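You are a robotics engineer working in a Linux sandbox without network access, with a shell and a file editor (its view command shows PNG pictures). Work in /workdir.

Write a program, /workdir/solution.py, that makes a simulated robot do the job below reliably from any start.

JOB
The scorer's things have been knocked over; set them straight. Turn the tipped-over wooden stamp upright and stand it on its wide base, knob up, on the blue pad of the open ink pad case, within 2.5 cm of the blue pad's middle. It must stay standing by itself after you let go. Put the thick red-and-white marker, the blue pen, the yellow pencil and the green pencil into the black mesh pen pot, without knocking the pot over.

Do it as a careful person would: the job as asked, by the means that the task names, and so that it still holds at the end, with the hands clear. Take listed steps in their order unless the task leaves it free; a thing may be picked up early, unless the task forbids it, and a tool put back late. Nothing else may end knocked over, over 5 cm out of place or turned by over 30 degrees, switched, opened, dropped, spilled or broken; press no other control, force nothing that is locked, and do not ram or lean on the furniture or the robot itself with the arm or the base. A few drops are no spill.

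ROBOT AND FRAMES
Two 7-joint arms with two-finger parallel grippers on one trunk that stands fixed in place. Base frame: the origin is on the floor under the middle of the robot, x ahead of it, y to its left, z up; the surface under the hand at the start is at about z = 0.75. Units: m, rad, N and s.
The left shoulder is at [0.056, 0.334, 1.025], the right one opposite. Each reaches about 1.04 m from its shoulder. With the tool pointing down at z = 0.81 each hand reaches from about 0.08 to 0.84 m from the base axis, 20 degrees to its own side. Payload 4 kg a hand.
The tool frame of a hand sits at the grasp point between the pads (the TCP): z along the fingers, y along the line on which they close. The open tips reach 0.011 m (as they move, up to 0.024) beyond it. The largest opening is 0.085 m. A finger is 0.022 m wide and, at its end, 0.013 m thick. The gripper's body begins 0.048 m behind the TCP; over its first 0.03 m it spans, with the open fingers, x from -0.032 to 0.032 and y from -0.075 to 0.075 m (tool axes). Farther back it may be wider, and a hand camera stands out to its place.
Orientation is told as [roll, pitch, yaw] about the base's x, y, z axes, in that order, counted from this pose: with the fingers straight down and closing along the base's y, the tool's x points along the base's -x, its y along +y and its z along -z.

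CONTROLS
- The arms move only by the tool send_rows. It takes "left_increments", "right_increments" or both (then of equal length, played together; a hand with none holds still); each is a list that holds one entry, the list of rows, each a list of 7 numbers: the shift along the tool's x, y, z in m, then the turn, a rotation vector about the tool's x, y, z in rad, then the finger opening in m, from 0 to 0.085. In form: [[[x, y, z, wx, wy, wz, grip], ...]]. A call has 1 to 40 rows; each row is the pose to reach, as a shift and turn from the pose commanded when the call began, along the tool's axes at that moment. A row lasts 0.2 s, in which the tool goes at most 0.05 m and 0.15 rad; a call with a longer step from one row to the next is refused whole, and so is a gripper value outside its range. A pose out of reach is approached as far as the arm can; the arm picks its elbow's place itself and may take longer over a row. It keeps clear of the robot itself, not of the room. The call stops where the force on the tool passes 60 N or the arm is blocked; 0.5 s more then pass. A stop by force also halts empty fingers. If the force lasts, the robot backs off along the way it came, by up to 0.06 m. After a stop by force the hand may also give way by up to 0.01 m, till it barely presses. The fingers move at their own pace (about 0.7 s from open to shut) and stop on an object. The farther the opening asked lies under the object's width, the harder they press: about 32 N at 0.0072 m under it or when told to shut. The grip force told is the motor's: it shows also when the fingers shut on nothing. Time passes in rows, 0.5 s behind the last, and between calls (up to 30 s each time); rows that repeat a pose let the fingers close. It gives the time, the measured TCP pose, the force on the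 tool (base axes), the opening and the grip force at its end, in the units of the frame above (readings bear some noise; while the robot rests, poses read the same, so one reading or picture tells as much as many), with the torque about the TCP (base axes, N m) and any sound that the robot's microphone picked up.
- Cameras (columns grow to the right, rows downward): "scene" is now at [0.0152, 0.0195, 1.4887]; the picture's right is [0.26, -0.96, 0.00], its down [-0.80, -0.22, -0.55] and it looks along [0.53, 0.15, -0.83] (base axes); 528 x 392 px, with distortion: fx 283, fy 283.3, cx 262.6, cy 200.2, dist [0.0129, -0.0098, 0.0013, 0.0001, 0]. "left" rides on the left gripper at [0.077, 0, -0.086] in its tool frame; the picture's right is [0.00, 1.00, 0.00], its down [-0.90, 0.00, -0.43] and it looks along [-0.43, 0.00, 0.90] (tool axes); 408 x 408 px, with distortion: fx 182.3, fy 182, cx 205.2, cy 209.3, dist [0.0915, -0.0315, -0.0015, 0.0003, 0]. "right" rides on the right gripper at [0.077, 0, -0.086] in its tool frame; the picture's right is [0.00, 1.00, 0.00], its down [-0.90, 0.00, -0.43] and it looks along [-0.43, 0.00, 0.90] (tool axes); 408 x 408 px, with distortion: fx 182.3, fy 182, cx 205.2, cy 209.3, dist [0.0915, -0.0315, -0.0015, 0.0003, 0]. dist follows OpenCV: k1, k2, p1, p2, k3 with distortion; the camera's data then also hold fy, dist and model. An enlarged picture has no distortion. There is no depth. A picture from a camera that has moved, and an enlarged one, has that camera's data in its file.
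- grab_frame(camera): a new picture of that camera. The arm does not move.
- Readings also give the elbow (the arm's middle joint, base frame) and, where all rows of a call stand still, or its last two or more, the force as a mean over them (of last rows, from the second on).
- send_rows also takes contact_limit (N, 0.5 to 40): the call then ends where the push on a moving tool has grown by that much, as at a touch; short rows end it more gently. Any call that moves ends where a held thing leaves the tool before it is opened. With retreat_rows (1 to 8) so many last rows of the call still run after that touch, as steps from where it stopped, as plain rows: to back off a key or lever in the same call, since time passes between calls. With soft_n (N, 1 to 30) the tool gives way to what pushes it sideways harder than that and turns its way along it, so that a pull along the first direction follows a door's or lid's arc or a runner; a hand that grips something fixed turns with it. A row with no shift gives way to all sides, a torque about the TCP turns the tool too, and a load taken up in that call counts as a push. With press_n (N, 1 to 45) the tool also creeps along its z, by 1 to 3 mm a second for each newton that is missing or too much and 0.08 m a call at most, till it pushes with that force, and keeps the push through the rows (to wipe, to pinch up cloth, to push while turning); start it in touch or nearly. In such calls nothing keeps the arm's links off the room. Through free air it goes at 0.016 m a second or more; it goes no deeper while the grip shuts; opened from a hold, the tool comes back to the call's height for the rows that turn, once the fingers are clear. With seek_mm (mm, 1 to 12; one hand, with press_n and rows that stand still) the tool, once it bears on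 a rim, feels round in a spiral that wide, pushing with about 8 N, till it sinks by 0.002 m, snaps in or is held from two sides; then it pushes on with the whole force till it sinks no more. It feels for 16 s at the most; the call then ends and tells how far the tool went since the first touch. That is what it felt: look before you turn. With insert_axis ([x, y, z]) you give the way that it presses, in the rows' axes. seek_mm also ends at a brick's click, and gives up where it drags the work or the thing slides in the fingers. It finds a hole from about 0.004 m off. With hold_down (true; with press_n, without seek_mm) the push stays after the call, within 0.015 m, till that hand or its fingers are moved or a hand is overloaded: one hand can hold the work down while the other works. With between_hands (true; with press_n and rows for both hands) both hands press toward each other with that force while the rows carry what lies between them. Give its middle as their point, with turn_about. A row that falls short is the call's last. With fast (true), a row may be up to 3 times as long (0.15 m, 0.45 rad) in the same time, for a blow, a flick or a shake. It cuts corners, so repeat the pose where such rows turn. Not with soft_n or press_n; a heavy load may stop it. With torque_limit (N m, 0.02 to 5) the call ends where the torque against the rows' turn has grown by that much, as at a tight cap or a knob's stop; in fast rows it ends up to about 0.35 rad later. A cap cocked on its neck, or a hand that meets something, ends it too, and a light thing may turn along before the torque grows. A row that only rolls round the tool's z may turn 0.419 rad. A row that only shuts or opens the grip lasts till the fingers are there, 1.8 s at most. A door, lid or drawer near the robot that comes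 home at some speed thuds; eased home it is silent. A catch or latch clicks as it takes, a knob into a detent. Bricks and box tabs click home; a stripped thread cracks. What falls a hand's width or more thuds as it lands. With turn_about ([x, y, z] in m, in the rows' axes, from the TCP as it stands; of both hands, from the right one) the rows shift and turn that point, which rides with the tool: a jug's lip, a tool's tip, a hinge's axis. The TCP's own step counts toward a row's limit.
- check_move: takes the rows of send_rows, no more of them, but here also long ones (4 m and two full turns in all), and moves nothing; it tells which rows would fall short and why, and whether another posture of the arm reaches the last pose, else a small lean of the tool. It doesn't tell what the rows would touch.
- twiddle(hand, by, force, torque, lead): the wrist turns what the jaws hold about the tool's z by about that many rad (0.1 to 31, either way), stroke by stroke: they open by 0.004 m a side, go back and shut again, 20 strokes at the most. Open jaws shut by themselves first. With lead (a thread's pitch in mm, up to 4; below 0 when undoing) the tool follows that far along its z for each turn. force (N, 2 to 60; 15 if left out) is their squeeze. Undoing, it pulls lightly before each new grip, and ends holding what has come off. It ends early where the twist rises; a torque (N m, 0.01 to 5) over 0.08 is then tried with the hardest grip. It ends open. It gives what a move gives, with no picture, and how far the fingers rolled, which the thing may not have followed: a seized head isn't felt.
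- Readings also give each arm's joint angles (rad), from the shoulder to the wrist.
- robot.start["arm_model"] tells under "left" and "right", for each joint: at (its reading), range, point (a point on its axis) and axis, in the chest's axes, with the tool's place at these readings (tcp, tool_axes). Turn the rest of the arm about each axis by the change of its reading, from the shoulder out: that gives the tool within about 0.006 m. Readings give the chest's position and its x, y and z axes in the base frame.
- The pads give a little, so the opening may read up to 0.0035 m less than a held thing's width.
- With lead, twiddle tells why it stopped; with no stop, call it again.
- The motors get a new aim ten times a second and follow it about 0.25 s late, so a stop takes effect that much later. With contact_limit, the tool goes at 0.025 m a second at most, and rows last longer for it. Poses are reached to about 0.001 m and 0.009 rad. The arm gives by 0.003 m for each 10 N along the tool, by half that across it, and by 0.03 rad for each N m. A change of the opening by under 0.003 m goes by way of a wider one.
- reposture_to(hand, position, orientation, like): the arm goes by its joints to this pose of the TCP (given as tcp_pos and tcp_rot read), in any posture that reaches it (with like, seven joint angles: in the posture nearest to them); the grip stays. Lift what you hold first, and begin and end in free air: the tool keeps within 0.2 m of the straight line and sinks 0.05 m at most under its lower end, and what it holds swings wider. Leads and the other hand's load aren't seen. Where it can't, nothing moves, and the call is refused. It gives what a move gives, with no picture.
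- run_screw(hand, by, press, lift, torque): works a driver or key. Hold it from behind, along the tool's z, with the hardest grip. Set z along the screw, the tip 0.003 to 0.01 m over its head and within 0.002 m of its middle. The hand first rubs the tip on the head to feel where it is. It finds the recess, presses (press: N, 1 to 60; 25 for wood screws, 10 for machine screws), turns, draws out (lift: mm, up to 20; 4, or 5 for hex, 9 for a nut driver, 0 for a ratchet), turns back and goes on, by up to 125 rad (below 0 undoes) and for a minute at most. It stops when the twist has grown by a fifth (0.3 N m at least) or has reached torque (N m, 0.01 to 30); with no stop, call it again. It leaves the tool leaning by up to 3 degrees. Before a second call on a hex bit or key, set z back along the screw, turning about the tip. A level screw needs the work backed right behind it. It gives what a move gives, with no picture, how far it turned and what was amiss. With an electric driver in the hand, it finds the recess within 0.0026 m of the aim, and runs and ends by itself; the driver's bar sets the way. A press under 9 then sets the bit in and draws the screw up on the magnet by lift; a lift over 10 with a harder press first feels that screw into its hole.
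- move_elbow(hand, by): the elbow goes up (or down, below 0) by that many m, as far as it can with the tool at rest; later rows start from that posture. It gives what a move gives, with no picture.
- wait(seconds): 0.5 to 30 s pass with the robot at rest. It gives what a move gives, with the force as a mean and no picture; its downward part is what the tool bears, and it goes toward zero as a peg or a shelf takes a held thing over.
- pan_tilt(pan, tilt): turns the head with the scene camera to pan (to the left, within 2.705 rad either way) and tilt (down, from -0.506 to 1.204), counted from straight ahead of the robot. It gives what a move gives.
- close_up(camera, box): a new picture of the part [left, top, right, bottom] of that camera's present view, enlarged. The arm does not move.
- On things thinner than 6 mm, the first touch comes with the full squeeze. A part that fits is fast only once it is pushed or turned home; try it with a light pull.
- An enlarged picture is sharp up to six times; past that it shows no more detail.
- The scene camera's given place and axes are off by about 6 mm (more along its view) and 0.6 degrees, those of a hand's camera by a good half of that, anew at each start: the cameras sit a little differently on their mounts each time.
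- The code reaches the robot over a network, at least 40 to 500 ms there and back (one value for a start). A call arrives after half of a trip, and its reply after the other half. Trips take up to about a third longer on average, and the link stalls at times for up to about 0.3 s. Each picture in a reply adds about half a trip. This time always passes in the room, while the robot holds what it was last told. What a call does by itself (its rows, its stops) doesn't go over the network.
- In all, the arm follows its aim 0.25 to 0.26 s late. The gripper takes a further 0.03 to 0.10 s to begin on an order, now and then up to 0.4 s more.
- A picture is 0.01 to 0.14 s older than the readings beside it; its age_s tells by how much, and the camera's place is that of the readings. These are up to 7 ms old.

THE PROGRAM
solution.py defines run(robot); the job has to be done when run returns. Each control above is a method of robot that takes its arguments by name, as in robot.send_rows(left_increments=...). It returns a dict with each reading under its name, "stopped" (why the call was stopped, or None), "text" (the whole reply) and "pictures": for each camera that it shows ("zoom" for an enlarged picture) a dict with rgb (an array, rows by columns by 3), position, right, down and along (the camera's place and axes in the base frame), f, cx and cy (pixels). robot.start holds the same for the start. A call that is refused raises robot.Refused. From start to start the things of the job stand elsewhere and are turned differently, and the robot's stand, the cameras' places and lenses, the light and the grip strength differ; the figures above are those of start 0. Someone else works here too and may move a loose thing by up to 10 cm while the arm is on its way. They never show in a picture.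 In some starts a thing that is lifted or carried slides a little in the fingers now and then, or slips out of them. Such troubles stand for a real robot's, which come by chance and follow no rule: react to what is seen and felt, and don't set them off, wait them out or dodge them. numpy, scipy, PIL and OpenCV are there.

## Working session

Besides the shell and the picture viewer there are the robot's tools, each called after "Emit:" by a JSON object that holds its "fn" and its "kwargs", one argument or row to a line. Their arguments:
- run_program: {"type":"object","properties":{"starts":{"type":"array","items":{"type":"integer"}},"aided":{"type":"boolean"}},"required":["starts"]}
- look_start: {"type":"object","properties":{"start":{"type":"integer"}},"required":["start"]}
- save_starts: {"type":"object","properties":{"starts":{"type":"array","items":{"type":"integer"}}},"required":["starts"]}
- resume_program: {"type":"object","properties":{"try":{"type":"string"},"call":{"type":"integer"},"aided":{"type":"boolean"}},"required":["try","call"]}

Start 0 reads:
clock: 0.0
left_tcp_pos: [0.4542, 0.2983, 1.1015]
left_tcp_rot: [0.0, 0.0, 0.0]
left_force: [-1.0, -0.1, 0.5]
left_ft_torque: [-0.02, -0.02, 0.02]
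left_grip_width: 0.0852
left_grip_force: 0.0
left_joint angles: [-0.773, 0.668, -1.644, 1.431, 0.677, 1.724, 2.374]
left_elbow: [0.2343, 0.5188, 1.3589]
right_tcp_pos: [0.3698, -0.0692, 1.1527]
right_tcp_rot: [0.0, 0.0, 0.0]
right_force: [-1.3, 0.1, 0.0]
right_ft_torque: [-0.01, -0.02, 0.02]
right_grip_width: 0.0852
right_grip_force: 0.0
right_joint angles: [0.698, 0.22, 0.002, 1.265, 0.0, 1.656, 2.445]
right_elbow: [0.1345, -0.2754, 1.4338]
chest position: [-0.0001, -0.0002, 1.0248]
chest axes: [[1.0, -0.0002, 0.0], [0.0002, 1.0, 0.0], [0.0, 0.0, 1.0]]
head pan, tilt: [0.267, 0.986]
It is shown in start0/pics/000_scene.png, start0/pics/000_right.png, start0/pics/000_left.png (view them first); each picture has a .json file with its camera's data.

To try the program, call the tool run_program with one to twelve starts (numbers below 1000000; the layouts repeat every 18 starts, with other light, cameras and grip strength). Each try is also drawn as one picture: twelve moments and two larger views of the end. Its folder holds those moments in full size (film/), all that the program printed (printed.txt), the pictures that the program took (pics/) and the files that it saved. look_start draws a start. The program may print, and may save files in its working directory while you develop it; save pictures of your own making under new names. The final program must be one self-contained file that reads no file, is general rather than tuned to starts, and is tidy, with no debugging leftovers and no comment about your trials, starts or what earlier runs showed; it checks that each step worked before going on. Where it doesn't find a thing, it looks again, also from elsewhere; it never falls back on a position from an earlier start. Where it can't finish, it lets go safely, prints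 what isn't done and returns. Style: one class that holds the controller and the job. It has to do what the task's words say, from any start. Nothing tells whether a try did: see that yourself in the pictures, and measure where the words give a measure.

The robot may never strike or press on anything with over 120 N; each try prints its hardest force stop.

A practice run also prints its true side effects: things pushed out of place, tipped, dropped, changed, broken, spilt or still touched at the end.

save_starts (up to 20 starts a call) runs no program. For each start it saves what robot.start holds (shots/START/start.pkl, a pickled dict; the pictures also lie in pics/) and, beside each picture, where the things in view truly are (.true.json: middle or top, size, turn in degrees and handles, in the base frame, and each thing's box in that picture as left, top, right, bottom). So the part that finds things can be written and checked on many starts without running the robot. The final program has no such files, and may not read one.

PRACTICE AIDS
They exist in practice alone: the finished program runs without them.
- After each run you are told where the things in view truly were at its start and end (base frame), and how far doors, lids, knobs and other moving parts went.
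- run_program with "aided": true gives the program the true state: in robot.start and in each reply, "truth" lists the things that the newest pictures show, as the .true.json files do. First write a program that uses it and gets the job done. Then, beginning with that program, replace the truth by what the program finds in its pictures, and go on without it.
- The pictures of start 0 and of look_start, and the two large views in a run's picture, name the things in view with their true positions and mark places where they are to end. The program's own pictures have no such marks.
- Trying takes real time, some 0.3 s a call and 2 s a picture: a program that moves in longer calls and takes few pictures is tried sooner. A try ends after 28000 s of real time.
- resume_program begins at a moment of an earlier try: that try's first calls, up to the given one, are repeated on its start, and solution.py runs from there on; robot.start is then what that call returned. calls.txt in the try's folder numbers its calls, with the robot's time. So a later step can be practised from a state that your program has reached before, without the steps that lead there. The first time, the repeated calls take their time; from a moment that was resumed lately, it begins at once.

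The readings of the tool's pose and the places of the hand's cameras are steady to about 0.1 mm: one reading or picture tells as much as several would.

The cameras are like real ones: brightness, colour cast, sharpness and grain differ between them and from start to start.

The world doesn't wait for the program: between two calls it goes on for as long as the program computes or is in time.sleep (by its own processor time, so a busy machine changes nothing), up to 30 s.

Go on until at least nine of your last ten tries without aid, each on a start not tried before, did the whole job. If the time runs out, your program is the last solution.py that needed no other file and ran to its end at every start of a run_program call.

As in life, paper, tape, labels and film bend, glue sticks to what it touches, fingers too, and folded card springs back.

```bash
cd /workdir; ls -laR . | head -50; cat start0/pics/*.json; nproc; free -g; python3 -c "import numpy, scipy, cv2, PIL; print(numpy.__version__, scipy.__version__, cv2.__version__, PIL.__version__)"; python3 --version; pip list 2>/dev/null
```

```text
.:
total 16
drwxr-xr-x  4 agent agent 4096 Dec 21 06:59 .
drwxr-xr-x 22 root  root  4096 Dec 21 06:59 ..
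drwxr-xr-x  2 agent agent 4096 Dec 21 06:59 pics
drwxr-xr-x  3 agent agent 4096 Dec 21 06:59 start0

./pics:
total 8
drwxr-xr-x 2 agent agent 4096 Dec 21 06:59 .
drwxr-xr-x 4 agent agent 4096 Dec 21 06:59 ..

./start0:
total 12
drwxr-xr-x 3 agent agent 4096 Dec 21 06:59 .
drwxr-xr-x 4 agent agent 4096 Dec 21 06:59 ..
drwxr-xr-x 2 agent agent 4096 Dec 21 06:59 pics

./start0/pics:
total 752
drwxr-xr-x 2 agent agent   4096 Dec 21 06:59 .
drwxr-xr-x 3 agent agent   4096 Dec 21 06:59 ..
-rw-r--r-- 1 agent agent    273 Jan  1  1970 000_left.json
-rw-r--r-- 1 agent agent 219265 Jan  1  1970 000_left.png
-rw-r--r-- 1 agent agent    276 Jan  1  1970 000_right.json
-rw-r--r-- 1 agent agent 216353 Jan  1  1970 000_right.png
-rw-r--r-- 1 agent agent    275 Jan  1  1970 000_scene.json
-rw-r--r-- 1 agent agent 308054 Jan  1  1970 000_scene.png
{"position": [0.3768, 0.2988, 1.1872], "right": [-0.0018, 1.0, -0.0009], "down": [0.9023, 0.0021, 0.4312], "along": [0.4312, -0.0, -0.9023], "f": 182.3, "cx": 205.2, "cy": 209.3, "fy": 182.0, "dist": [0.0915, -0.0315, -0.0015, 0.0003, 0], "model": "radial", "age_s": 0.028}{"position": [0.2925, -0.0692, 1.2377], "right": [-0.0018, 1.0, -0.0009], "down": [0.9022, 0.002, 0.4314], "along": [0.4314, -0.0001, -0.9022], "f": 182.3, "cx": 205.2, "cy": 209.3, "fy": 182.0, "dist": [0.0915, -0.0315, -0.0015, 0.0003, 0], "model": "radial", "age_s": 0.054}{"position": [0.0152, 0.0195, 1.4887], "right": [0.2643, -0.9644, 0.0], "down": [-0.8039, -0.2203, -0.5524], "along": [0.5328, 0.146, -0.8336], "f": 283.0, "cx": 262.6, "cy": 200.2, "fy": 283.3, "dist": [0.0129, -0.0098, 0.0013, 0.0001, 0], "model": "radial", "age_s": 0.036}2
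               total        used        free      shared  buff/cache   available
Mem:               3           0           3           0           0           3
Swap:              0           0           0
2.3.5 1.16.1 4.12.0 12.3.0
Python 3.13.15
```

View /workdir/start0/pics/000_scene.png

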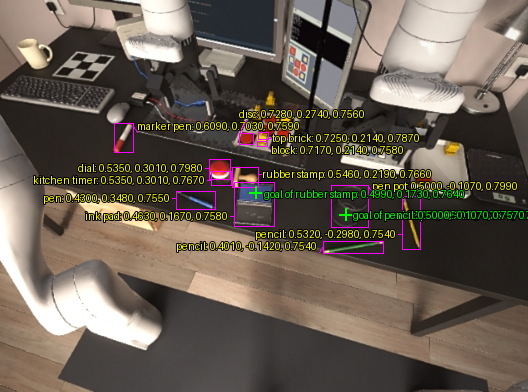

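View /workdir/start0/pics/000_right.png

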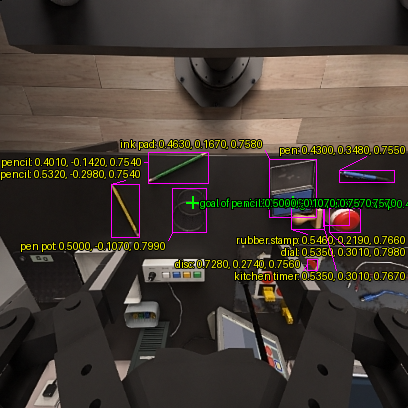

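View /workdir/start0/pics/000_left.png

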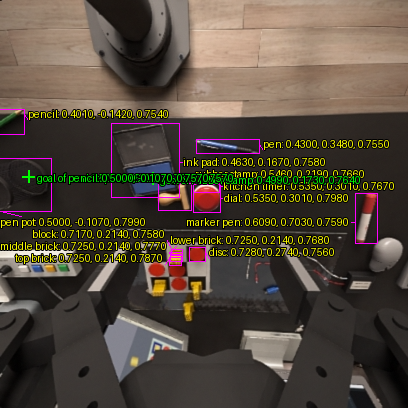

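Emit:
{"fn": "save_starts", "kwargs": {
  "starts": [0,1,2,3,4,5,6,7,8,9,10,11,12,13,14,15,16,17]
}}

```text
shots/0: start.pkl, pics/000_scene.true.json, pics/000_right.true.json, pics/000_left.true.json
shots/1: start.pkl, pics/000_scene.true.json, pics/000_right.true.json, pics/000_left.true.json
shots/2: start.pkl, pics/000_scene.true.json, pics/000_right.true.json, pics/000_left.true.json
shots/3: start.pkl, pics/000_scene.true.json, pics/000_right.true.json, pics/000_left.true.json
shots/4: start.pkl, pics/000_scene.true.json, pics/000_right.true.json, pics/000_left.true.json
shots/5: start.pkl, pics/000_scene.true.json, pics/000_right.true.json, pics/000_left.true.json
shots/6: start.pkl, pics/000_scene.true.json, pics/000_right.true.json, pics/000_left.true.json
shots/7: start.pkl, pics/000_scene.true.json, pics/000_right.true.json, pics/000_left.true.json
shots/8: start.pkl, pics/000_scene.true.json, pics/000_right.true.json, pics/000_left.true.json
shots/9: start.pkl, pics/000_scene.true.json, pics/000_right.true.json, pics/000_left.true.json
shots/10: start.pkl, pics/000_scene.true.json, pics/000_right.true.json, pics/000_left.true.json
shots/11: start.pkl, pics/000_scene.true.json, pics/000_right.true.json, pics/000_left.true.json
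shots/12: start.pkl, pics/000_scene.true.json, pics/000_right.true.json, pics/000_left.true.json
shots/13: start.pkl, pics/000_scene.true.json, pics/000_right.true.json, pics/000_left.true.json
shots/14: start.pkl, pics/000_scene.true.json, pics/000_right.true.json, pics/000_left.true.json
shots/15: start.pkl, pics/000_scene.true.json, pics/000_right.true.json, pics/000_left.true.json
shots/16: start.pkl, pics/000_scene.true.json, pics/000_right.true.json, pics/000_left.true.json
shots/17: start.pkl, pics/000_scene.true.json, pics/000_right.true.json, pics/000_left.true.json
```

```bash
cd /workdir; ls shots/0 shots/0/pics; cat shots/0/pics/000_scene.true.json; echo; python3 -c "
import pickle
s=pickle.load(open('shots/0/start.pkl','rb'))
for k,v in s.items():
    if k=='pictures':
        for c,p in v.items(): print(c,{a:(b if a!='rgb' else b.shape) for a,b in p.items()})
    else: print(k,repr(v))
"
```

```text
shots/0:
pics
start.pkl

shots/0/pics:
000_left.json
000_left.png
000_left.true.json
000_right.json
000_right.png
000_right.true.json
000_scene.json
000_scene.png
000_scene.true.json
{"time_s": 0.0, "things": [{"name": "rubber stamp", "centre": [0.546, 0.219, 0.766], "size": [0.062, 0.032, 0.078], "yaw": 9.0, "tilt": 89, "foot_top_z": [0.749, 0.782], "handles": [[0.549, 0.197, 0.766]], "box": [232, 167, 258, 187]}, {"name": "ink pad", "top": [0.499, 0.173, 0.764], "size": [0.096, 0.058], "yaw": 100.0}, {"name": "marker pen", "centre": [0.609, 0.703, 0.759], "size": [0.135, 0.02, 0.018], "yaw": -171.0, "tilt": 0, "foot_top_z": [0.75, 0.768], "box": [114, 123, 133, 152]}, {"name": "pen pot", "centre": [0.5, -0.107, 0.799], "size": [0.08, 0.08, 0.098], "yaw": 94.0, "tilt": 0, "foot_top_z": [0.75, 0.848], "box": [331, 185, 368, 227]}, {"name": "pen", "centre": [0.43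, 0.348, 0.755], "size": [0.142, 0.012, 0.01], "yaw": 80.0, "tilt": 0, "foot_top_z": [0.75, 0.76], "box": [176, 191, 215, 209]}, {"name": "pencil", "centre": [0.532, -0.298, 0.754], "size": [0.172, 0.008, 0.008], "yaw": -165.0, "tilt": 0, "foot_top_z": [0.75, 0.758], "box": [402, 196, 420, 249]}, {"name": "pencil", "centre": [0.401, -0.142, 0.754], "size": [0.172, 0.008, 0.008], "yaw": 115.0, "tilt": 0, "foot_top_z": [0.75, 0.758], "box": [323, 241, 383, 253]}, {"name": "dial", "centre": [0.535, 0.301, 0.798], "moves": "turns", "axis": [0.0, 0.0, -1.0], "pivot": [0.535, 0.301, 0.789], "now": 0.0, "shut_open": [0.0, 355.0], "box": [209, 159, 230, 179]}, {"name": "kitchen timer", "centre": [0.535, 0.301, 0.767], "size": [0.062, 0.062, 0.034], "yaw": -91.0, "tilt": 0, "foot_top_z": [0.75, 0.784], "box": [211, 171, 231, 185]}, {"name": "ink pad", "centre": [0.463, 0.167, 0.758], "size": [0.11, 0.144, 0.016], "yaw": 100.0, "tilt": 0, "foot_top_z": [0.75, 0.766], "box": [234, 182, 274, 226]}, {"name": "top brick", "centre": [0.725, 0.214, 0.787], "size": [0.032, 0.016, 0.01], "yaw": -92.0, "tilt": 0, "foot_top_z": [0.782, 0.792], "box": [258, 132, 268, 139]}, {"name": "middle brick", "centre": [0.725, 0.214, 0.777], "size": [0.032, 0.016, 0.01], "yaw": -92.0, "tilt": 0, "foot_top_z": [0.772, 0.782]}, {"name": "lower brick", "centre": [0.725, 0.214, 0.768], "size": [0.032, 0.016, 0.01], "yaw": -92.0, "tilt": 0, "foot_top_z": [0.763, 0.772]}, {"name": "block", "centre": [0.717, 0.214, 0.758], "size": [0.032, 0.016, 0.01], "yaw": -92.0, "tilt": 0, "foot_top_z": [0.753, 0.763], "box": [257, 141, 267, 146]}, {"name": "disc", "centre": [0.728, 0.274, 0.756], "size": [0.049, 0.049, 0.006], "yaw": -40.0, "tilt": 0, "foot_top_z": [0.753, 0.759], "box": [239, 133, 253, 144]}]}
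stopped None
text 'clock: 0.0\nleft_tcp_pos: [0.4542, 0.2983, 1.1015]\nleft_tcp_rot: [0.0, 0.0, 0.0]\nleft_force: [-1.0, -0.1, 0.5]\nleft_ft_torque: [-0.02, -0.02, 0.02]\nleft_grip_width: 0.0852\nleft_grip_force: 0.0\nleft_joint angles: [-0.773, 0.668, -1.644, 1.431, 0.677, 1.724, 2.374]\nleft_elbow: [0.2343, 0.5188, 1.3589]\nright_tcp_pos: [0.3698, -0.0692, 1.1527]\nright_tcp_rot: [0.0, 0.0, 0.0]\nright_force: [-1.3, 0.1, 0.0]\nright_ft_torque: [-0.01, -0.02, 0.02]\nright_grip_width: 0.0852\nright_grip_force: 0.0\nright_joint angles: [0.698, 0.22, 0.002, 1.265, 0.0, 1.656, 2.445]\nright_elbow: [0.1345, -0.2754, 1.4338]\nchest position: [-0.0001, -0.0002, 1.0248]\nchest axes: [[1.0, -0.0002, 0.0], [0.0002, 1.0, 0.0], [0.0, 0.0, 1.0]]\nhead pan, tilt: [0.267, 0.986]'
clock 0.0
left_tcp_pos [0.4542, 0.2983, 1.1015]
left_tcp_rot [0.0, 0.0, 0.0]
left_force [-1.0, -0.1, 0.5]
left_ft_torque [-0.02, -0.02, 0.02]
left_grip_width 0.0852
left_grip_force 0.0
left_joint angles [-0.773, 0.668, -1.644, 1.431, 0.677, 1.724, 2.374]
left_elbow [0.2343, 0.5188, 1.3589]
right_tcp_pos [0.3698, -0.0692, 1.1527]
right_tcp_rot [0.0, 0.0, 0.0]
right_force [-1.3, 0.1, 0.0]
right_ft_torque [-0.01, -0.02, 0.02]
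right_grip_width 0.0852
right_grip_force 0.0
right_joint angles [0.698, 0.22, 0.002, 1.265, 0.0, 1.656, 2.445]
right_elbow [0.1345, -0.2754, 1.4338]
chest position [-0.0001, -0.0002, 1.0248]
chest axes [[1.0, -0.0002, 0.0], [0.0002, 1.0, 0.0], [0.0, 0.0, 1.0]]
head pan, tilt [0.267, 0.986]
scene {'position': array([0.0152, 0.0195, 1.4887]), 'right': array([ 0.2643, -0.9644,  0.    ]), 'down': array([-0.8039, -0.2203, -0.5524]), 'along': array([ 0.5328,  0.146 , -0.8336]), 'f': 283.0, 'cx': 262.6, 'cy': 200.2, 'fy': 283.3, 'dist': array([ 0.0129, -0.0098,  0.0013,  0.0001,  0.    ]), 'model': 'radial', 'age_s': 0.036, 'rgb': (392, 528, 3)}
right {'position': array([ 0.2925, -0.0692,  1.2377]), 'right': array([-1.8e-03,  1.0e+00, -9.0e-04]), 'down': array([0.9022, 0.002 , 0.4314]), 'along': array([ 4.314e-01, -1.000e-04, -9.022e-01]), 'f': 182.3, 'cx': 205.2, 'cy': 209.3, 'fy': 182.0, 'dist': array([ 0.0915, -0.0315, -0.0015,  0.0003,  0.    ]), 'model': 'radial', 'age_s': 0.054, 'rgb': (408, 408, 3)}
left {'position': array([0.3768, 0.2988, 1.1872]), 'right': array([-1.8e-03,  1.0e+00, -9.0e-04]), 'down': array([0.9023, 0.0021, 0.4312]), 'along': array([ 0.4312, -0.    , -0.9023]), 'f': 182.3, 'cx': 205.2, 'cy': 209.3, 'fy': 182.0, 'dist': array([ 0.0915, -0.0315, -0.0015,  0.0003,  0.    ]), 'model': 'radial', 'age_s': 0.028, 'rgb': (408, 408, 3)}
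arm_model {'left': {'at': [-0.77388, 0.66916, -1.6441, 1.43187, 0.67666, 1.72473, 2.37435], 'range': [[-3.05433, 3.05433], [-2.19911, 2.19911], [-3.05433, 3.05433], [0.03491, 2.53073], [-3.05433, 3.05433], [-2.04204, 2.04204], [-3.05433, 3.05433]], 'point': [[0.06, 0.33, -0.1284], [0.0562, 0.3338, 0.0], [0.1451, 0.4296, 0.165], [0.2346, 0.5177, 0.334], [0.3789, 0.3715, 0.3699], [0.4541, 0.2988, 0.3862], [0.454, 0.2986, 0.2187]], 'axis': [[0.0, 0.0, -1.0], [-0.699, 0.7152, 0.0], [0.4436, 0.4336, 0.7843], [0.6106, 0.4944, -0.6187], [0.7112, -0.686, 0.1536], [0.6943, 0.7197, 0.0001], [0.0002, -0.0001, -1.0]], 'slides': [False, False, False, False, False, False, False], 'tcp': [0.4541, 0.2986, 0.0767], 'tool_axes': [[-1.0, 0.0001, -0.0002], [0.0001, 1.0, -0.0001], [0.0002, -0.0001, -1.0]]}, 'right': {'at': [0.69848, 0.21991, 0.00244, 1.26571, -0.0007, 1.65597, 2.44538], 'range': [[-3.05433, 3.05433], [-2.19911, 2.19911], [-3.05433, 3.05433], [0.03491, 2.53073], [-3.05433, 3.05433], [-2.04204, 2.04204], [-3.05433, 3.05433]], 'point': [[0.06, -0.33, -0.1284], [0.0635, -0.3341, 0.0], [0.1027, -0.3095, 0.2053], [0.1337, -0.2751, 0.4106], [0.289, -0.137, 0.4284], [0.3699, -0.0692, 0.4374], [0.3698, -0.0691, 0.2699]], 'axis': [[0.0, 0.0, 1.0], [-0.643, 0.7658, 0.0], [-0.167, -0.1402, -0.9759], [-0.6412, 0.7674, -0.0005], [-0.7646, -0.6389, -0.0851], [-0.6412, 0.7674, 0.0001], [0.0, -0.0001, 1.0]], 'slides': [False, False, False, False, False, False, False], 'tcp': [0.3698, -0.0691, 0.1279], 'tool_axes': [[-1.0, 0.0002, 0.0], [0.0002, 1.0, 0.0001], [0.0, 0.0001, -1.0]]}}
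```

```bash
cd /workdir; mkdir -p dev; cat > dev/summ.py <<'E'
import pickle, json, sys
import numpy as np
for n in range(18):
    s=pickle.load(open(f'shots/{n}/start.pkl','rb'))
    print('==',n,s['left_tcp_pos'],s['left_tcp_rot'],s['right_tcp_pos'],s['right_tcp_rot'],s['head pan, tilt'],s['chest position'], s['pictures']['scene']['position'], s['pictures']['scene']['f'], s['pictures']['left']['f'],s['pictures']['left']['rgb'].shape, s['pictures']['scene']['rgb'].shape)
    seen={}
    for c in ['scene','left','right']:
        for t in json.load(open(f'shots/{n}/pics/000_{c}.true.json'))['things']:
            key=(t['name'],tuple(t.get('centre',t.get('top'))))
            seen.setdefault(key,[t,''])[1]+=c[0]
    for k,(t,c) in seen.items():
        if 'brick' in k[0] or k[0]=='dial': continue
        print('  ',k[0],k[1],t.get('size'),t.get('yaw'),t.get('tilt'),t.get('handles',''),c)
E
python3 dev/summ.py
```

```text
== 0 [0.4542, 0.2983, 1.1015] [0.0, 0.0, 0.0] [0.3698, -0.0692, 1.1527] [0.0, 0.0, 0.0] [0.267, 0.986] [-0.0001, -0.0002, 1.0248] [0.0152 0.0195 1.4887] 283.0 182.3 (408, 408, 3) (392, 528, 3)
   rubber stamp (0.546, 0.219, 0.766) [0.062, 0.032, 0.078] 9.0 89 [[0.549, 0.197, 0.766]] slr
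   ink pad (0.499, 0.173, 0.764) [0.096, 0.058] 100.0 None  slr
   marker pen (0.609, 0.703, 0.759) [0.135, 0.02, 0.018] -171.0 0  slr
   pen pot (0.5, -0.107, 0.799) [0.08, 0.08, 0.098] 94.0 0  slr
   pen (0.43, 0.348, 0.755) [0.142, 0.012, 0.01] 80.0 0  slr
   pencil (0.532, -0.298, 0.754) [0.172, 0.008, 0.008] -165.0 0  slr
   pencil (0.401, -0.142, 0.754) [0.172, 0.008, 0.008] 115.0 0  slr
   kitchen timer (0.535, 0.301, 0.767) [0.062, 0.062, 0.034] -91.0 0  slr
   ink pad (0.463, 0.167, 0.758) [0.11, 0.144, 0.016] 100.0 0  slr
   block (0.717, 0.214, 0.758) [0.032, 0.016, 0.01] -92.0 0  slr
   disc (0.728, 0.274, 0.756) [0.049, 0.049, 0.006] -40.0 0  slr
== 1 [0.4875, 0.2402, 1.0669] [0.0, 0.0, 0.0] [0.4484, -0.1023, 1.1256] [0.0, 0.0, 0.0] [0.119, 0.958] [0.0001, 0.0001, 1.0246] [0.0191 0.009  1.4908] 267.4 182.3 (408, 408, 3) (392, 528, 3)
   rubber stamp (0.6, 0.16, 0.766) [0.062, 0.032, 0.078] 20.0 89 [[0.608, 0.139, 0.766]] slr
   ink pad (0.515, 0.127, 0.764) [0.096, 0.058] -176.0 None  slr
   marker pen (0.495, 0.443, 0.759) [0.135, 0.02, 0.018] -113.0 0  slr
   pen pot (0.642, -0.192, 0.799) [0.08, 0.08, 0.098] -30.0 0  slr
   pen (0.634, 0.638, 0.755) [0.142, 0.012, 0.01] -46.0 0  slr
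   pencil (0.648, -0.3, 0.754) [0.172, 0.008, 0.008] -13.0 0  slr
   pencil (0.541, -0.355, 0.754) [0.172, 0.008, 0.008] 89.0 0  slr
   kitchen timer (0.585, 0.251, 0.767) [0.062, 0.062, 0.034] -91.0 0  slr
   ink pad (0.517, 0.091, 0.758) [0.11, 0.144, 0.016] -176.0 0  slr
   camera shutter (0.823, 0.141, 1.225) None None None [[0.81, 0.141, 1.229]] slr
   block (0.767, 0.164, 0.758) [0.032, 0.016, 0.01] -92.0 0  slr
   disc (0.778, 0.224, 0.756) [0.049, 0.049, 0.006] -40.0 0  slr
== 2 [0.4237, 0.3407, 1.0967] [0.0, -0.002, 0.0] [0.4509, -0.0902, 1.0796] [0.0, 0.0, 0.0] [0.405, 1.025] [0.0002, -0.0001, 1.0248] [0.0095 0.028  1.4859] 240.7 182.3 (408, 408, 3) (392, 528, 3)
   rubber stamp (0.6, 0.218, 0.769) [0.062, 0.032, 0.078] 29.0 84 [[0.611, 0.199, 0.771]] slr
   ink pad (0.641, 0.123, 0.766) [0.096, 0.058] 24.0 None  slr
   marker pen (0.54, 0.689, 0.759) [0.135, 0.02, 0.018] 130.0 0  slr
   pen pot (0.533, -0.095, 0.799) [0.08, 0.08, 0.098] 71.0 0  slr
   pen (0.604, 0.492, 0.755) [0.142, 0.012, 0.01] 10.0 0  slr
   pencil (0.622, -0.26, 0.754) [0.172, 0.008, 0.008] 34.0 0  slr
   pencil (0.432, -0.18, 0.754) [0.172, 0.008, 0.008] -96.0 0  slr
   kitchen timer (0.585, 0.3, 0.767) [0.062, 0.062, 0.034] -90.0 0  slr
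   ink pad (0.626, 0.156, 0.76) [0.11, 0.144, 0.016] 24.0 1  slr
== 3 [0.4083, 0.3585, 1.1592] [0.0, -0.002, 0.0] [0.3758, -0.0168, 1.1292] [0.0, 0.0, 0.0] [0.34, 1.023] [0.0, 0.0001, 1.0248] [0.0112 0.0237 1.486 ] 247.9 182.3 (408, 408, 3) (392, 528, 3)
   rubber stamp (0.651, 0.214, 0.766) [0.062, 0.032, 0.078] 22.0 89 [[0.66, 0.193, 0.766]] slr
   ink pad (0.692, 0.112, 0.764) [0.096, 0.058] 83.0 None  slr
   marker pen (0.518, 0.589, 0.759) [0.135, 0.02, 0.018] -45.0 0  slr
   pen pot (0.7, -0.073, 0.799) [0.08, 0.08, 0.098] -5.0 0  slr
   pen (0.635, 0.694, 0.755) [0.142, 0.012, 0.01] 122.0 0  slr
   pencil (0.627, -0.246, 0.754) [0.172, 0.008, 0.008] -57.0 0  slr
   pencil (0.532, -0.115, 0.754) [0.172, 0.008, 0.008] -73.0 0  slr
== 4 [0.4628, 0.2846, 1.0846] [0.0, 0.0, 0.0] [0.3633, -0.0972, 1.1611] [0.0, 0.0, 0.0] [0.096, 0.866] [-0.0001, 0.0001, 1.0248] [0.0248 0.0078 1.498 ] 271.3 182.3 (408, 408, 3) (392, 528, 3)
   rubber stamp (0.65, 0.16, 0.766) [0.062, 0.032, 0.078] 20.0 89 [[0.658, 0.139, 0.766]] slr
   ink pad (0.695, 0.038, 0.766) [0.096, 0.058] 62.0 None  slr
   marker pen (0.646, 0.624, 0.759) [0.135, 0.02, 0.018] -15.0 0  slr
   pen pot (0.556, -0.147, 0.799) [0.08, 0.08, 0.098] -136.0 0  slr
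   pen (0.626, 0.387, 0.755) [0.142, 0.012, 0.01] -17.0 0  slr
   pencil (0.73, -0.194, 0.754) [0.172, 0.008, 0.008] -84.0 0  slr
   pencil (0.559, -0.321, 0.754) [0.172, 0.008, 0.008] 175.0 0  slr
   kitchen timer (0.635, 0.251, 0.767) [0.062, 0.062, 0.034] -91.0 0  slr
== 5 [0.4235, 0.1795, 1.1029] [0.0, 0.0, 0.0] [0.4348, -0.1496, 1.1194] [0.002, 0.0, 0.0] [0.014, 1.03] [-0.0001, 0.0, 1.0248] [1.4800e-02 1.0000e-03 1.4855e+00] 281.6 182.3 (408, 408, 3) (392, 528, 3)
   rubber stamp (0.65, 0.11, 0.766) [0.062, 0.032, 0.078] 20.0 89 [[0.658, 0.089, 0.766]] slr
   ink pad (0.702, -0.008, 0.766) [0.096, 0.058] 69.0 None  slr
   marker pen (0.546, 0.448, 0.759) [0.135, 0.02, 0.018] 120.0 0  slr
   pen pot (0.593, -0.268, 0.799) [0.08, 0.08, 0.098] -4.0 0  slr
   pen (0.702, 0.505, 0.756) [0.142, 0.012, 0.01] -173.0 2  slr
   pencil (0.5, -0.322, 0.754) [0.172, 0.008, 0.008] 99.0 0  slr
   pencil (0.653, -0.427, 0.754) [0.172, 0.008, 0.008] 166.0 0  slr
   kitchen timer (0.635, 0.201, 0.767) [0.062, 0.062, 0.034] -91.0 0  slr
== 6 [0.3997, 0.227, 1.114] [0.0, 0.0, 0.0] [0.3673, -0.0808, 1.147] [0.0, 0.0, 0.0] [0.227, 0.944] [0.0001, 0.0001, 1.0248] [0.0185 0.0172 1.4918] 257.4 182.3 (408, 408, 3) (392, 528, 3)
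   rubber stamp (0.55, 0.16, 0.766) [0.062, 0.032, 0.078] 20.0 89 [[0.558, 0.139, 0.766]] slr
   ink pad (0.605, 0.075, 0.766) [0.096, 0.058] 174.0 None  slr
   marker pen (0.522, 0.511, 0.759) [0.135, 0.02, 0.018] -101.0 0  slr
   pen pot (0.47, -0.202, 0.799) [0.08, 0.08, 0.098] 77.0 0  slr
   pen (0.426, 0.32, 0.755) [0.142, 0.012, 0.01] 36.0 0  slr
   pencil (0.593, -0.137, 0.754) [0.172, 0.008, 0.008] -69.0 0  slr
   pencil (0.385, -0.193, 0.754) [0.172, 0.008, 0.008] 85.0 0  slr
   kitchen timer (0.535, 0.251, 0.767) [0.062, 0.062, 0.034] -91.0 0  slr
   camera shutter (0.773, 0.141, 1.225) None None None [[0.76, 0.141, 1.229]] slr
   ink pad (0.601, 0.039, 0.76) [0.11, 0.144, 0.016] 174.0 2  slr
== 7 [0.4325, 0.1563, 1.078] [-0.002, -0.002, 0.0] [0.4189, -0.1895, 1.1018] [0.0, 0.0, 0.0] [0.065, 0.834] [0.0002, -0.0, 1.0249] [0.0268 0.0054 1.5006] 280.2 182.3 (408, 408, 3) (392, 528, 3)
   rubber stamp (0.594, 0.104, 0.772) [0.062, 0.032, 0.078] 9.0 78 [[0.597, 0.083, 0.777]] slr
   ink pad (0.645, 0.036, 0.766) [0.096, 0.058] 128.0 None  slr
   marker pen (0.597, 0.314, 0.759) [0.135, 0.02, 0.018] 124.0 0  slr
   pen pot (0.468, -0.228, 0.799) [0.08, 0.08, 0.098] -69.0 0  slr
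   pen (0.631, 0.49, 0.755) [0.142, 0.012, 0.01] -122.0 0  slr
   pencil (0.676, -0.37, 0.754) [0.172, 0.008, 0.008] 80.0 0  slr
   pencil (0.545, -0.401, 0.754) [0.172, 0.008, 0.008] 53.0 0  slr
   kitchen timer (0.585, 0.201, 0.767) [0.062, 0.062, 0.034] -89.0 0  slr
   ink pad (0.617, 0.014, 0.76) [0.11, 0.144, 0.016] 128.0 2  slr
   camera shutter (0.823, 0.091, 1.225) None None None [[0.81, 0.091, 1.229]] slr
== 8 [0.3397, 0.1617, 1.1687] [0.0, 0.0, 0.0] [0.4404, -0.1321, 1.0841] [0.0, 0.0, 0.0] [0.168, 0.834] [0.0, -0.0002, 1.0248] [0.0258 0.0139 1.5006] 245.4 182.3 (408, 408, 3) (392, 528, 3)
   rubber stamp (0.598, 0.128, 0.766) [0.062, 0.032, 0.078] 22.0 89 [[0.606, 0.108, 0.766]] slr
   ink pad (0.589, 0.015, 0.765) [0.096, 0.058] -89.0 None  slr
   marker pen (0.637, 0.489, 0.759) [0.135, 0.02, 0.018] -20.0 0  slr
   pen pot (0.638, -0.234, 0.799) [0.08, 0.08, 0.098] -167.0 0  slr
   pen (0.528, 0.619, 0.755) [0.142, 0.012, 0.01] 9.0 0  slr
   pencil (0.483, -0.29, 0.754) [0.172, 0.008, 0.008] 88.0 0  slr
   pencil (0.614, -0.327, 0.754) [0.172, 0.008, 0.008] -11.0 0  slr
   ink pad (0.625, 0.016, 0.76) [0.11, 0.144, 0.016] -89.0 1  slr
== 9 [0.4064, 0.2146, 1.1327] [0.0, 0.0, 0.0] [0.432, -0.1571, 1.0878] [0.0, 0.0, 0.0] [0.017, 1.115] [0.0, -0.0001, 1.0247] [8.5000e-03 1.2000e-03 1.4797e+00] 243.9 182.3 (408, 408, 3) (392, 528, 3)
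   rubber stamp (0.6, 0.11, 0.766) [0.062, 0.032, 0.078] 20.0 89 [[0.608, 0.089, 0.766]] slr
   ink pad (0.519, -0.048, 0.764) [0.096, 0.058] -161.0 None  slr
   marker pen (0.572, 0.521, 0.759) [0.135, 0.02, 0.018] 142.0 0  slr
   pen pot (0.472, -0.344, 0.799) [0.08, 0.08, 0.098] 86.0 0  slr
   pen (0.634, 0.356, 0.755) [0.142, 0.012, 0.01] 175.0 0  slr
   pencil (0.661, -0.348, 0.754) [0.172, 0.008, 0.008] 92.0 0  slr
   pencil (0.581, -0.363, 0.754) [0.172, 0.008, 0.008] 119.0 0  slr
   ink pad (0.531, -0.082, 0.758) [0.11, 0.144, 0.016] -161.0 0  slr
   kitchen timer (0.585, 0.201, 0.767) [0.062, 0.062, 0.034] -91.0 0  slr
== 10 [0.3567, 0.1192, 1.1534] [0.0, 0.0, 0.0] [0.4247, -0.1762, 1.0623] [0.0, 0.0, 0.0] [0.007, 0.92] [-0.0002, -0.0002, 1.0248] [2.2000e-02 5.0000e-04 1.4937e+00] 278.2 182.3 (408, 408, 3) (392, 528, 3)
   rubber stamp (0.55, 0.11, 0.766) [0.062, 0.032, 0.078] 20.0 89 [[0.558, 0.089, 0.766]] slr
   ink pad (0.417, -0.169, 0.764) [0.096, 0.058] -17.0 None  slr
   marker pen (0.609, 0.22, 0.759) [0.135, 0.02, 0.018] 100.0 0  slr
   pen pot (0.406, -0.28, 0.799) [0.08, 0.08, 0.098] -88.0 0  slr
   pen (0.471, 0.438, 0.755) [0.142, 0.012, 0.01] -47.0 0  slr
   pencil (0.625, -0.264, 0.754) [0.172, 0.008, 0.008] 85.0 0  slr
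   pencil (0.475, -0.365, 0.754) [0.172, 0.008, 0.008] 176.0 0  slr
   ink pad (0.427, -0.134, 0.758) [0.11, 0.144, 0.016] -17.0 0  slr
   camera shutter (0.773, 0.091, 1.225) None None None [[0.76, 0.091, 1.229]] slr
   read key (0.749, -0.194, 0.782) None None None [[0.749, -0.194, 0.785]] slr
   hint key (0.749, -0.228, 0.781) None None None [[0.749, -0.228, 0.785]] slr
   kitchen timer (0.535, 0.201, 0.767) [0.062, 0.062, 0.034] -91.0 0  slr
   new key (0.749, -0.262, 0.781) None None None [[0.749, -0.262, 0.785]] slr
   save key (0.749, -0.296, 0.781) None None None [[0.749, -0.296, 0.785]] slr
   key box (0.745, -0.27, 0.765) [0.2, 0.075, 0.03] -90.0 0  slr
== 11 [0.433, 0.1545, 1.1043] [0.0, 0.0, 0.0] [0.4145, -0.1992, 1.1619] [0.0, 0.0, 0.0] [0.065, 0.703] [-0.0001, 0.0002, 1.0248] [0.0331 0.0057 1.5118] 211.8 182.3 (408, 408, 3) (392, 528, 3)
   rubber stamp (0.586, 0.151, 0.789) [0.062, 0.032, 0.078] 14.0 0 [[0.586, 0.151, 0.811]] slr
   ink pad (0.624, 0.018, 0.764) [0.096, 0.058] 5.0 None  slr
   marker pen (0.468, 0.432, 0.759) [0.135, 0.02, 0.018] -5.0 0  slr
   pen pot (0.653, -0.216, 0.799) [0.08, 0.08, 0.098] -131.0 0  slr
   pen (0.65, 0.51, 0.755) [0.142, 0.012, 0.01] 148.0 0  slr
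   pencil (0.657, -0.42, 0.754) [0.172, 0.008, 0.008] 81.0 0  slr
   pencil (0.577, -0.372, 0.754) [0.172, 0.008, 0.008] -58.0 0  slr
   kitchen timer (0.585, 0.2, 0.767) [0.062, 0.062, 0.034] -90.0 0  slr
   camera shutter (0.823, 0.091, 1.225) None None None [[0.81, 0.091, 1.229]] slr
   ink pad (0.621, 0.054, 0.758) [0.11, 0.144, 0.016] 5.0 0  slr
== 12 [0.4594, 0.2903, 1.0752] [0.0, 0.0, 0.0] [0.4453, -0.1147, 1.1124] [0.0, 0.0, 0.0] [0.089, 0.942] [0.0, -0.0003, 1.025] [0.0202 0.0068 1.4919] 261.0 182.3 (408, 408, 3) (392, 528, 3)
   rubber stamp (0.586, 0.177, 0.766) [0.062, 0.032, 0.078] 11.0 89 [[0.59, 0.155, 0.766]] slr
   ink pad (0.541, 0.079, 0.764) [0.096, 0.058] -108.0 None  slr
   marker pen (0.598, 0.617, 0.759) [0.135, 0.02, 0.018] -2.0 0  slr
   pen pot (0.531, -0.174, 0.799) [0.08, 0.08, 0.098] 35.0 0  slr
   pen (0.481, 0.315, 0.755) [0.142, 0.012, 0.01] 109.0 0  slr
   pencil (0.654, -0.306, 0.754) [0.172, 0.008, 0.008] -18.0 0  slr
   pencil (0.505, -0.35, 0.754) [0.172, 0.008, 0.008] -90.0 0  slr
   kitchen timer (0.585, 0.25, 0.767) [0.062, 0.062, 0.034] -90.0 0  slr
   ink pad (0.575, 0.068, 0.758) [0.11, 0.144, 0.016] -108.0 0  slr
   camera shutter (0.823, 0.141, 1.225) None None None [[0.81, 0.141, 1.229]] slr
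== 13 [0.4158, 0.1966, 1.0745] [0.0, -0.001, 0.0] [0.4216, -0.1835, 1.0968] [0.0, 0.0, 0.0] [0.162, 1.089] [0.0, -0.0001, 1.0247] [0.0097 0.0107 1.4815] 223.6 182.3 (408, 408, 3) (392, 528, 3)
   rubber stamp (0.6, 0.16, 0.766) [0.062, 0.032, 0.078] 20.0 89 [[0.608, 0.139, 0.766]] slr
   ink pad (0.496, 0.012, 0.764) [0.096, 0.058] -174.0 None  slr
   marker pen (0.446, 0.483, 0.759) [0.135, 0.02, 0.018] 106.0 0  slr
   pen pot (0.579, -0.358, 0.799) [0.08, 0.08, 0.098] -119.0 0  slr
   pen (0.502, 0.256, 0.755) [0.142, 0.012, 0.01] -113.0 0  slr
   pencil (0.666, -0.194, 0.754) [0.172, 0.008, 0.008] 91.0 0  slr
   pencil (0.434, -0.366, 0.754) [0.172, 0.008, 0.008] -86.0 0  slr
   kitchen timer (0.585, 0.251, 0.767) [0.062, 0.062, 0.034] -91.0 0  slr
   ink pad (0.5, -0.024, 0.758) [0.11, 0.144, 0.016] -174.0 0  slr
== 14 [0.5038, 0.4306, 1.0861] [0.0, 0.0, 0.0] [0.3623, -0.101, 1.1507] [0.0, 0.0, 0.0] [0.18, 0.902] [0.0001, -0.0001, 1.0249] [0.0217 0.0141 1.4951] 229.8 182.3 (408, 408, 3) (392, 528, 3)
   rubber stamp (0.599, 0.22, 0.766) [0.062, 0.032, 0.078] 29.0 89 [[0.609, 0.2, 0.766]] slr
   ink pad (0.559, 0.073, 0.764) [0.096, 0.058] -8.0 None  slr
   marker pen (0.484, 0.489, 0.759) [0.135, 0.02, 0.018] 14.0 0  slr
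   pen pot (0.688, -0.183, 0.799) [0.08, 0.08, 0.098] 154.0 0  slr
   pen (0.461, 0.609, 0.755) [0.142, 0.012, 0.01] 100.0 0  slr
   pencil (0.55, -0.137, 0.754) [0.172, 0.008, 0.008] 105.0 0  slr
   pencil (0.554, -0.289, 0.754) [0.172, 0.008, 0.008] 163.0 0  slr
   kitchen timer (0.585, 0.301, 0.767) [0.062, 0.062, 0.034] -89.0 0  slr
   camera shutter (0.823, 0.191, 1.225) None None None [[0.81, 0.191, 1.229]] slr
== 15 [0.3834, 0.2539, 1.1177] [0.0, 0.0, 0.0] [0.3651, -0.0903, 1.151] [0.0, 0.0, 0.0] [0.265, 0.981] [-0.0, -0.0, 1.0248] [0.0155 0.0194 1.4889] 265.4 182.3 (408, 408, 3) (392, 528, 3)
   rubber stamp (0.601, 0.155, 0.769) [0.062, 0.032, 0.078] 53.0 84 [[0.619, 0.142, 0.771]] slr
   ink pad (0.595, 0.063, 0.765) [0.096, 0.058] -37.0 None  slr
   marker pen (0.599, 0.473, 0.759) [0.135, 0.02, 0.018] -66.0 0  slr
   pen pot (0.652, -0.224, 0.799) [0.08, 0.08, 0.098] 7.0 0  slr
   pen (0.538, 0.66, 0.755) [0.142, 0.012, 0.01] -153.0 0  slr
   pencil (0.61, -0.322, 0.754) [0.172, 0.008, 0.008] 5.0 0  slr
   pencil (0.439, -0.109, 0.754) [0.172, 0.008, 0.008] 87.0 0  slr
   kitchen timer (0.585, 0.25, 0.767) [0.062, 0.062, 0.034] -90.0 0  slr
== 16 [0.4147, 0.1988, 1.09] [0.0, -0.001, 0.0] [0.4419, -0.1269, 1.1268] [0.0, -0.002, 0.0] [0.117, 0.881] [-0.0001, 0.0001, 1.0249] [0.0237 0.0094 1.4967] 259.6 182.3 (408, 408, 3) (392, 528, 3)
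   rubber stamp (0.65, 0.16, 0.766) [0.062, 0.032, 0.078] 20.0 89 [[0.658, 0.139, 0.766]] slr
   ink pad (0.599, 0.006, 0.764) [0.096, 0.058] 161.0 None  slr
   marker pen (0.691, 0.608, 0.759) [0.135, 0.02, 0.018] -36.0 0  slr
   pen pot (0.677, -0.182, 0.799) [0.08, 0.08, 0.098] 172.0 0  slr
   pen (0.525, 0.585, 0.755) [0.142, 0.012, 0.01] -93.0 0  slr
   pencil (0.623, -0.349, 0.754) [0.172, 0.008, 0.008] -71.0 0  slr
   pencil (0.519, -0.311, 0.754) [0.172, 0.008, 0.008] -50.0 0  slr
   kitchen timer (0.635, 0.251, 0.767) [0.062, 0.062, 0.034] -91.0 0  slr
   ink pad (0.587, -0.028, 0.758) [0.11, 0.144, 0.016] 161.0 0  slr
== 17 [0.4065, 0.216, 1.1007] [0.0, -0.002, 0.0] [0.4152, -0.1979, 1.1264] [0.0, 0.0, 0.0] [0.089, 0.88] [-0.0002, 0.0001, 1.0249] [0.0241 0.0072 1.4969] 272.6 182.3 (408, 408, 3) (392, 528, 3)
   rubber stamp (0.621, 0.119, 0.766) [0.062, 0.032, 0.078] 55.0 89 [[0.64, 0.107, 0.766]] slr
   ink pad (0.545, 0.058, 0.764) [0.096, 0.058] 73.0 None  slr
   marker pen (0.456, 0.337, 0.759) [0.135, 0.02, 0.018] 109.0 0  slr
   pen pot (0.516, -0.214, 0.799) [0.08, 0.08, 0.098] -134.0 0  slr
   pen (0.528, 0.592, 0.755) [0.142, 0.012, 0.01] 44.0 0  slr
   pencil (0.61, -0.418, 0.754) [0.172, 0.008, 0.008] 74.0 0  slr
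   pencil (0.457, -0.385, 0.754) [0.172, 0.008, 0.008] 118.0 0  slr
   kitchen timer (0.585, 0.2, 0.767) [0.062, 0.062, 0.034] -90.0 0  slr
   ink pad (0.51, 0.069, 0.758) [0.11, 0.144, 0.016] 73.0 0  slr
```

```bash
cd /workdir; python3 -c "
import pickle,numpy as np
from PIL import Image
for k in range(3):
  ims=[pickle.load(open(f'shots/{n}/start.pkl','rb'))['pictures']['scene']['rgb'] for n in range(6*k,6*k+6)]
  Image.fromarray(np.vstack([np.hstack(ims[:3]),np.hstack(ims[3:])])).save(f'dev/m{k}.png')
"
```

```text
(no output)
```

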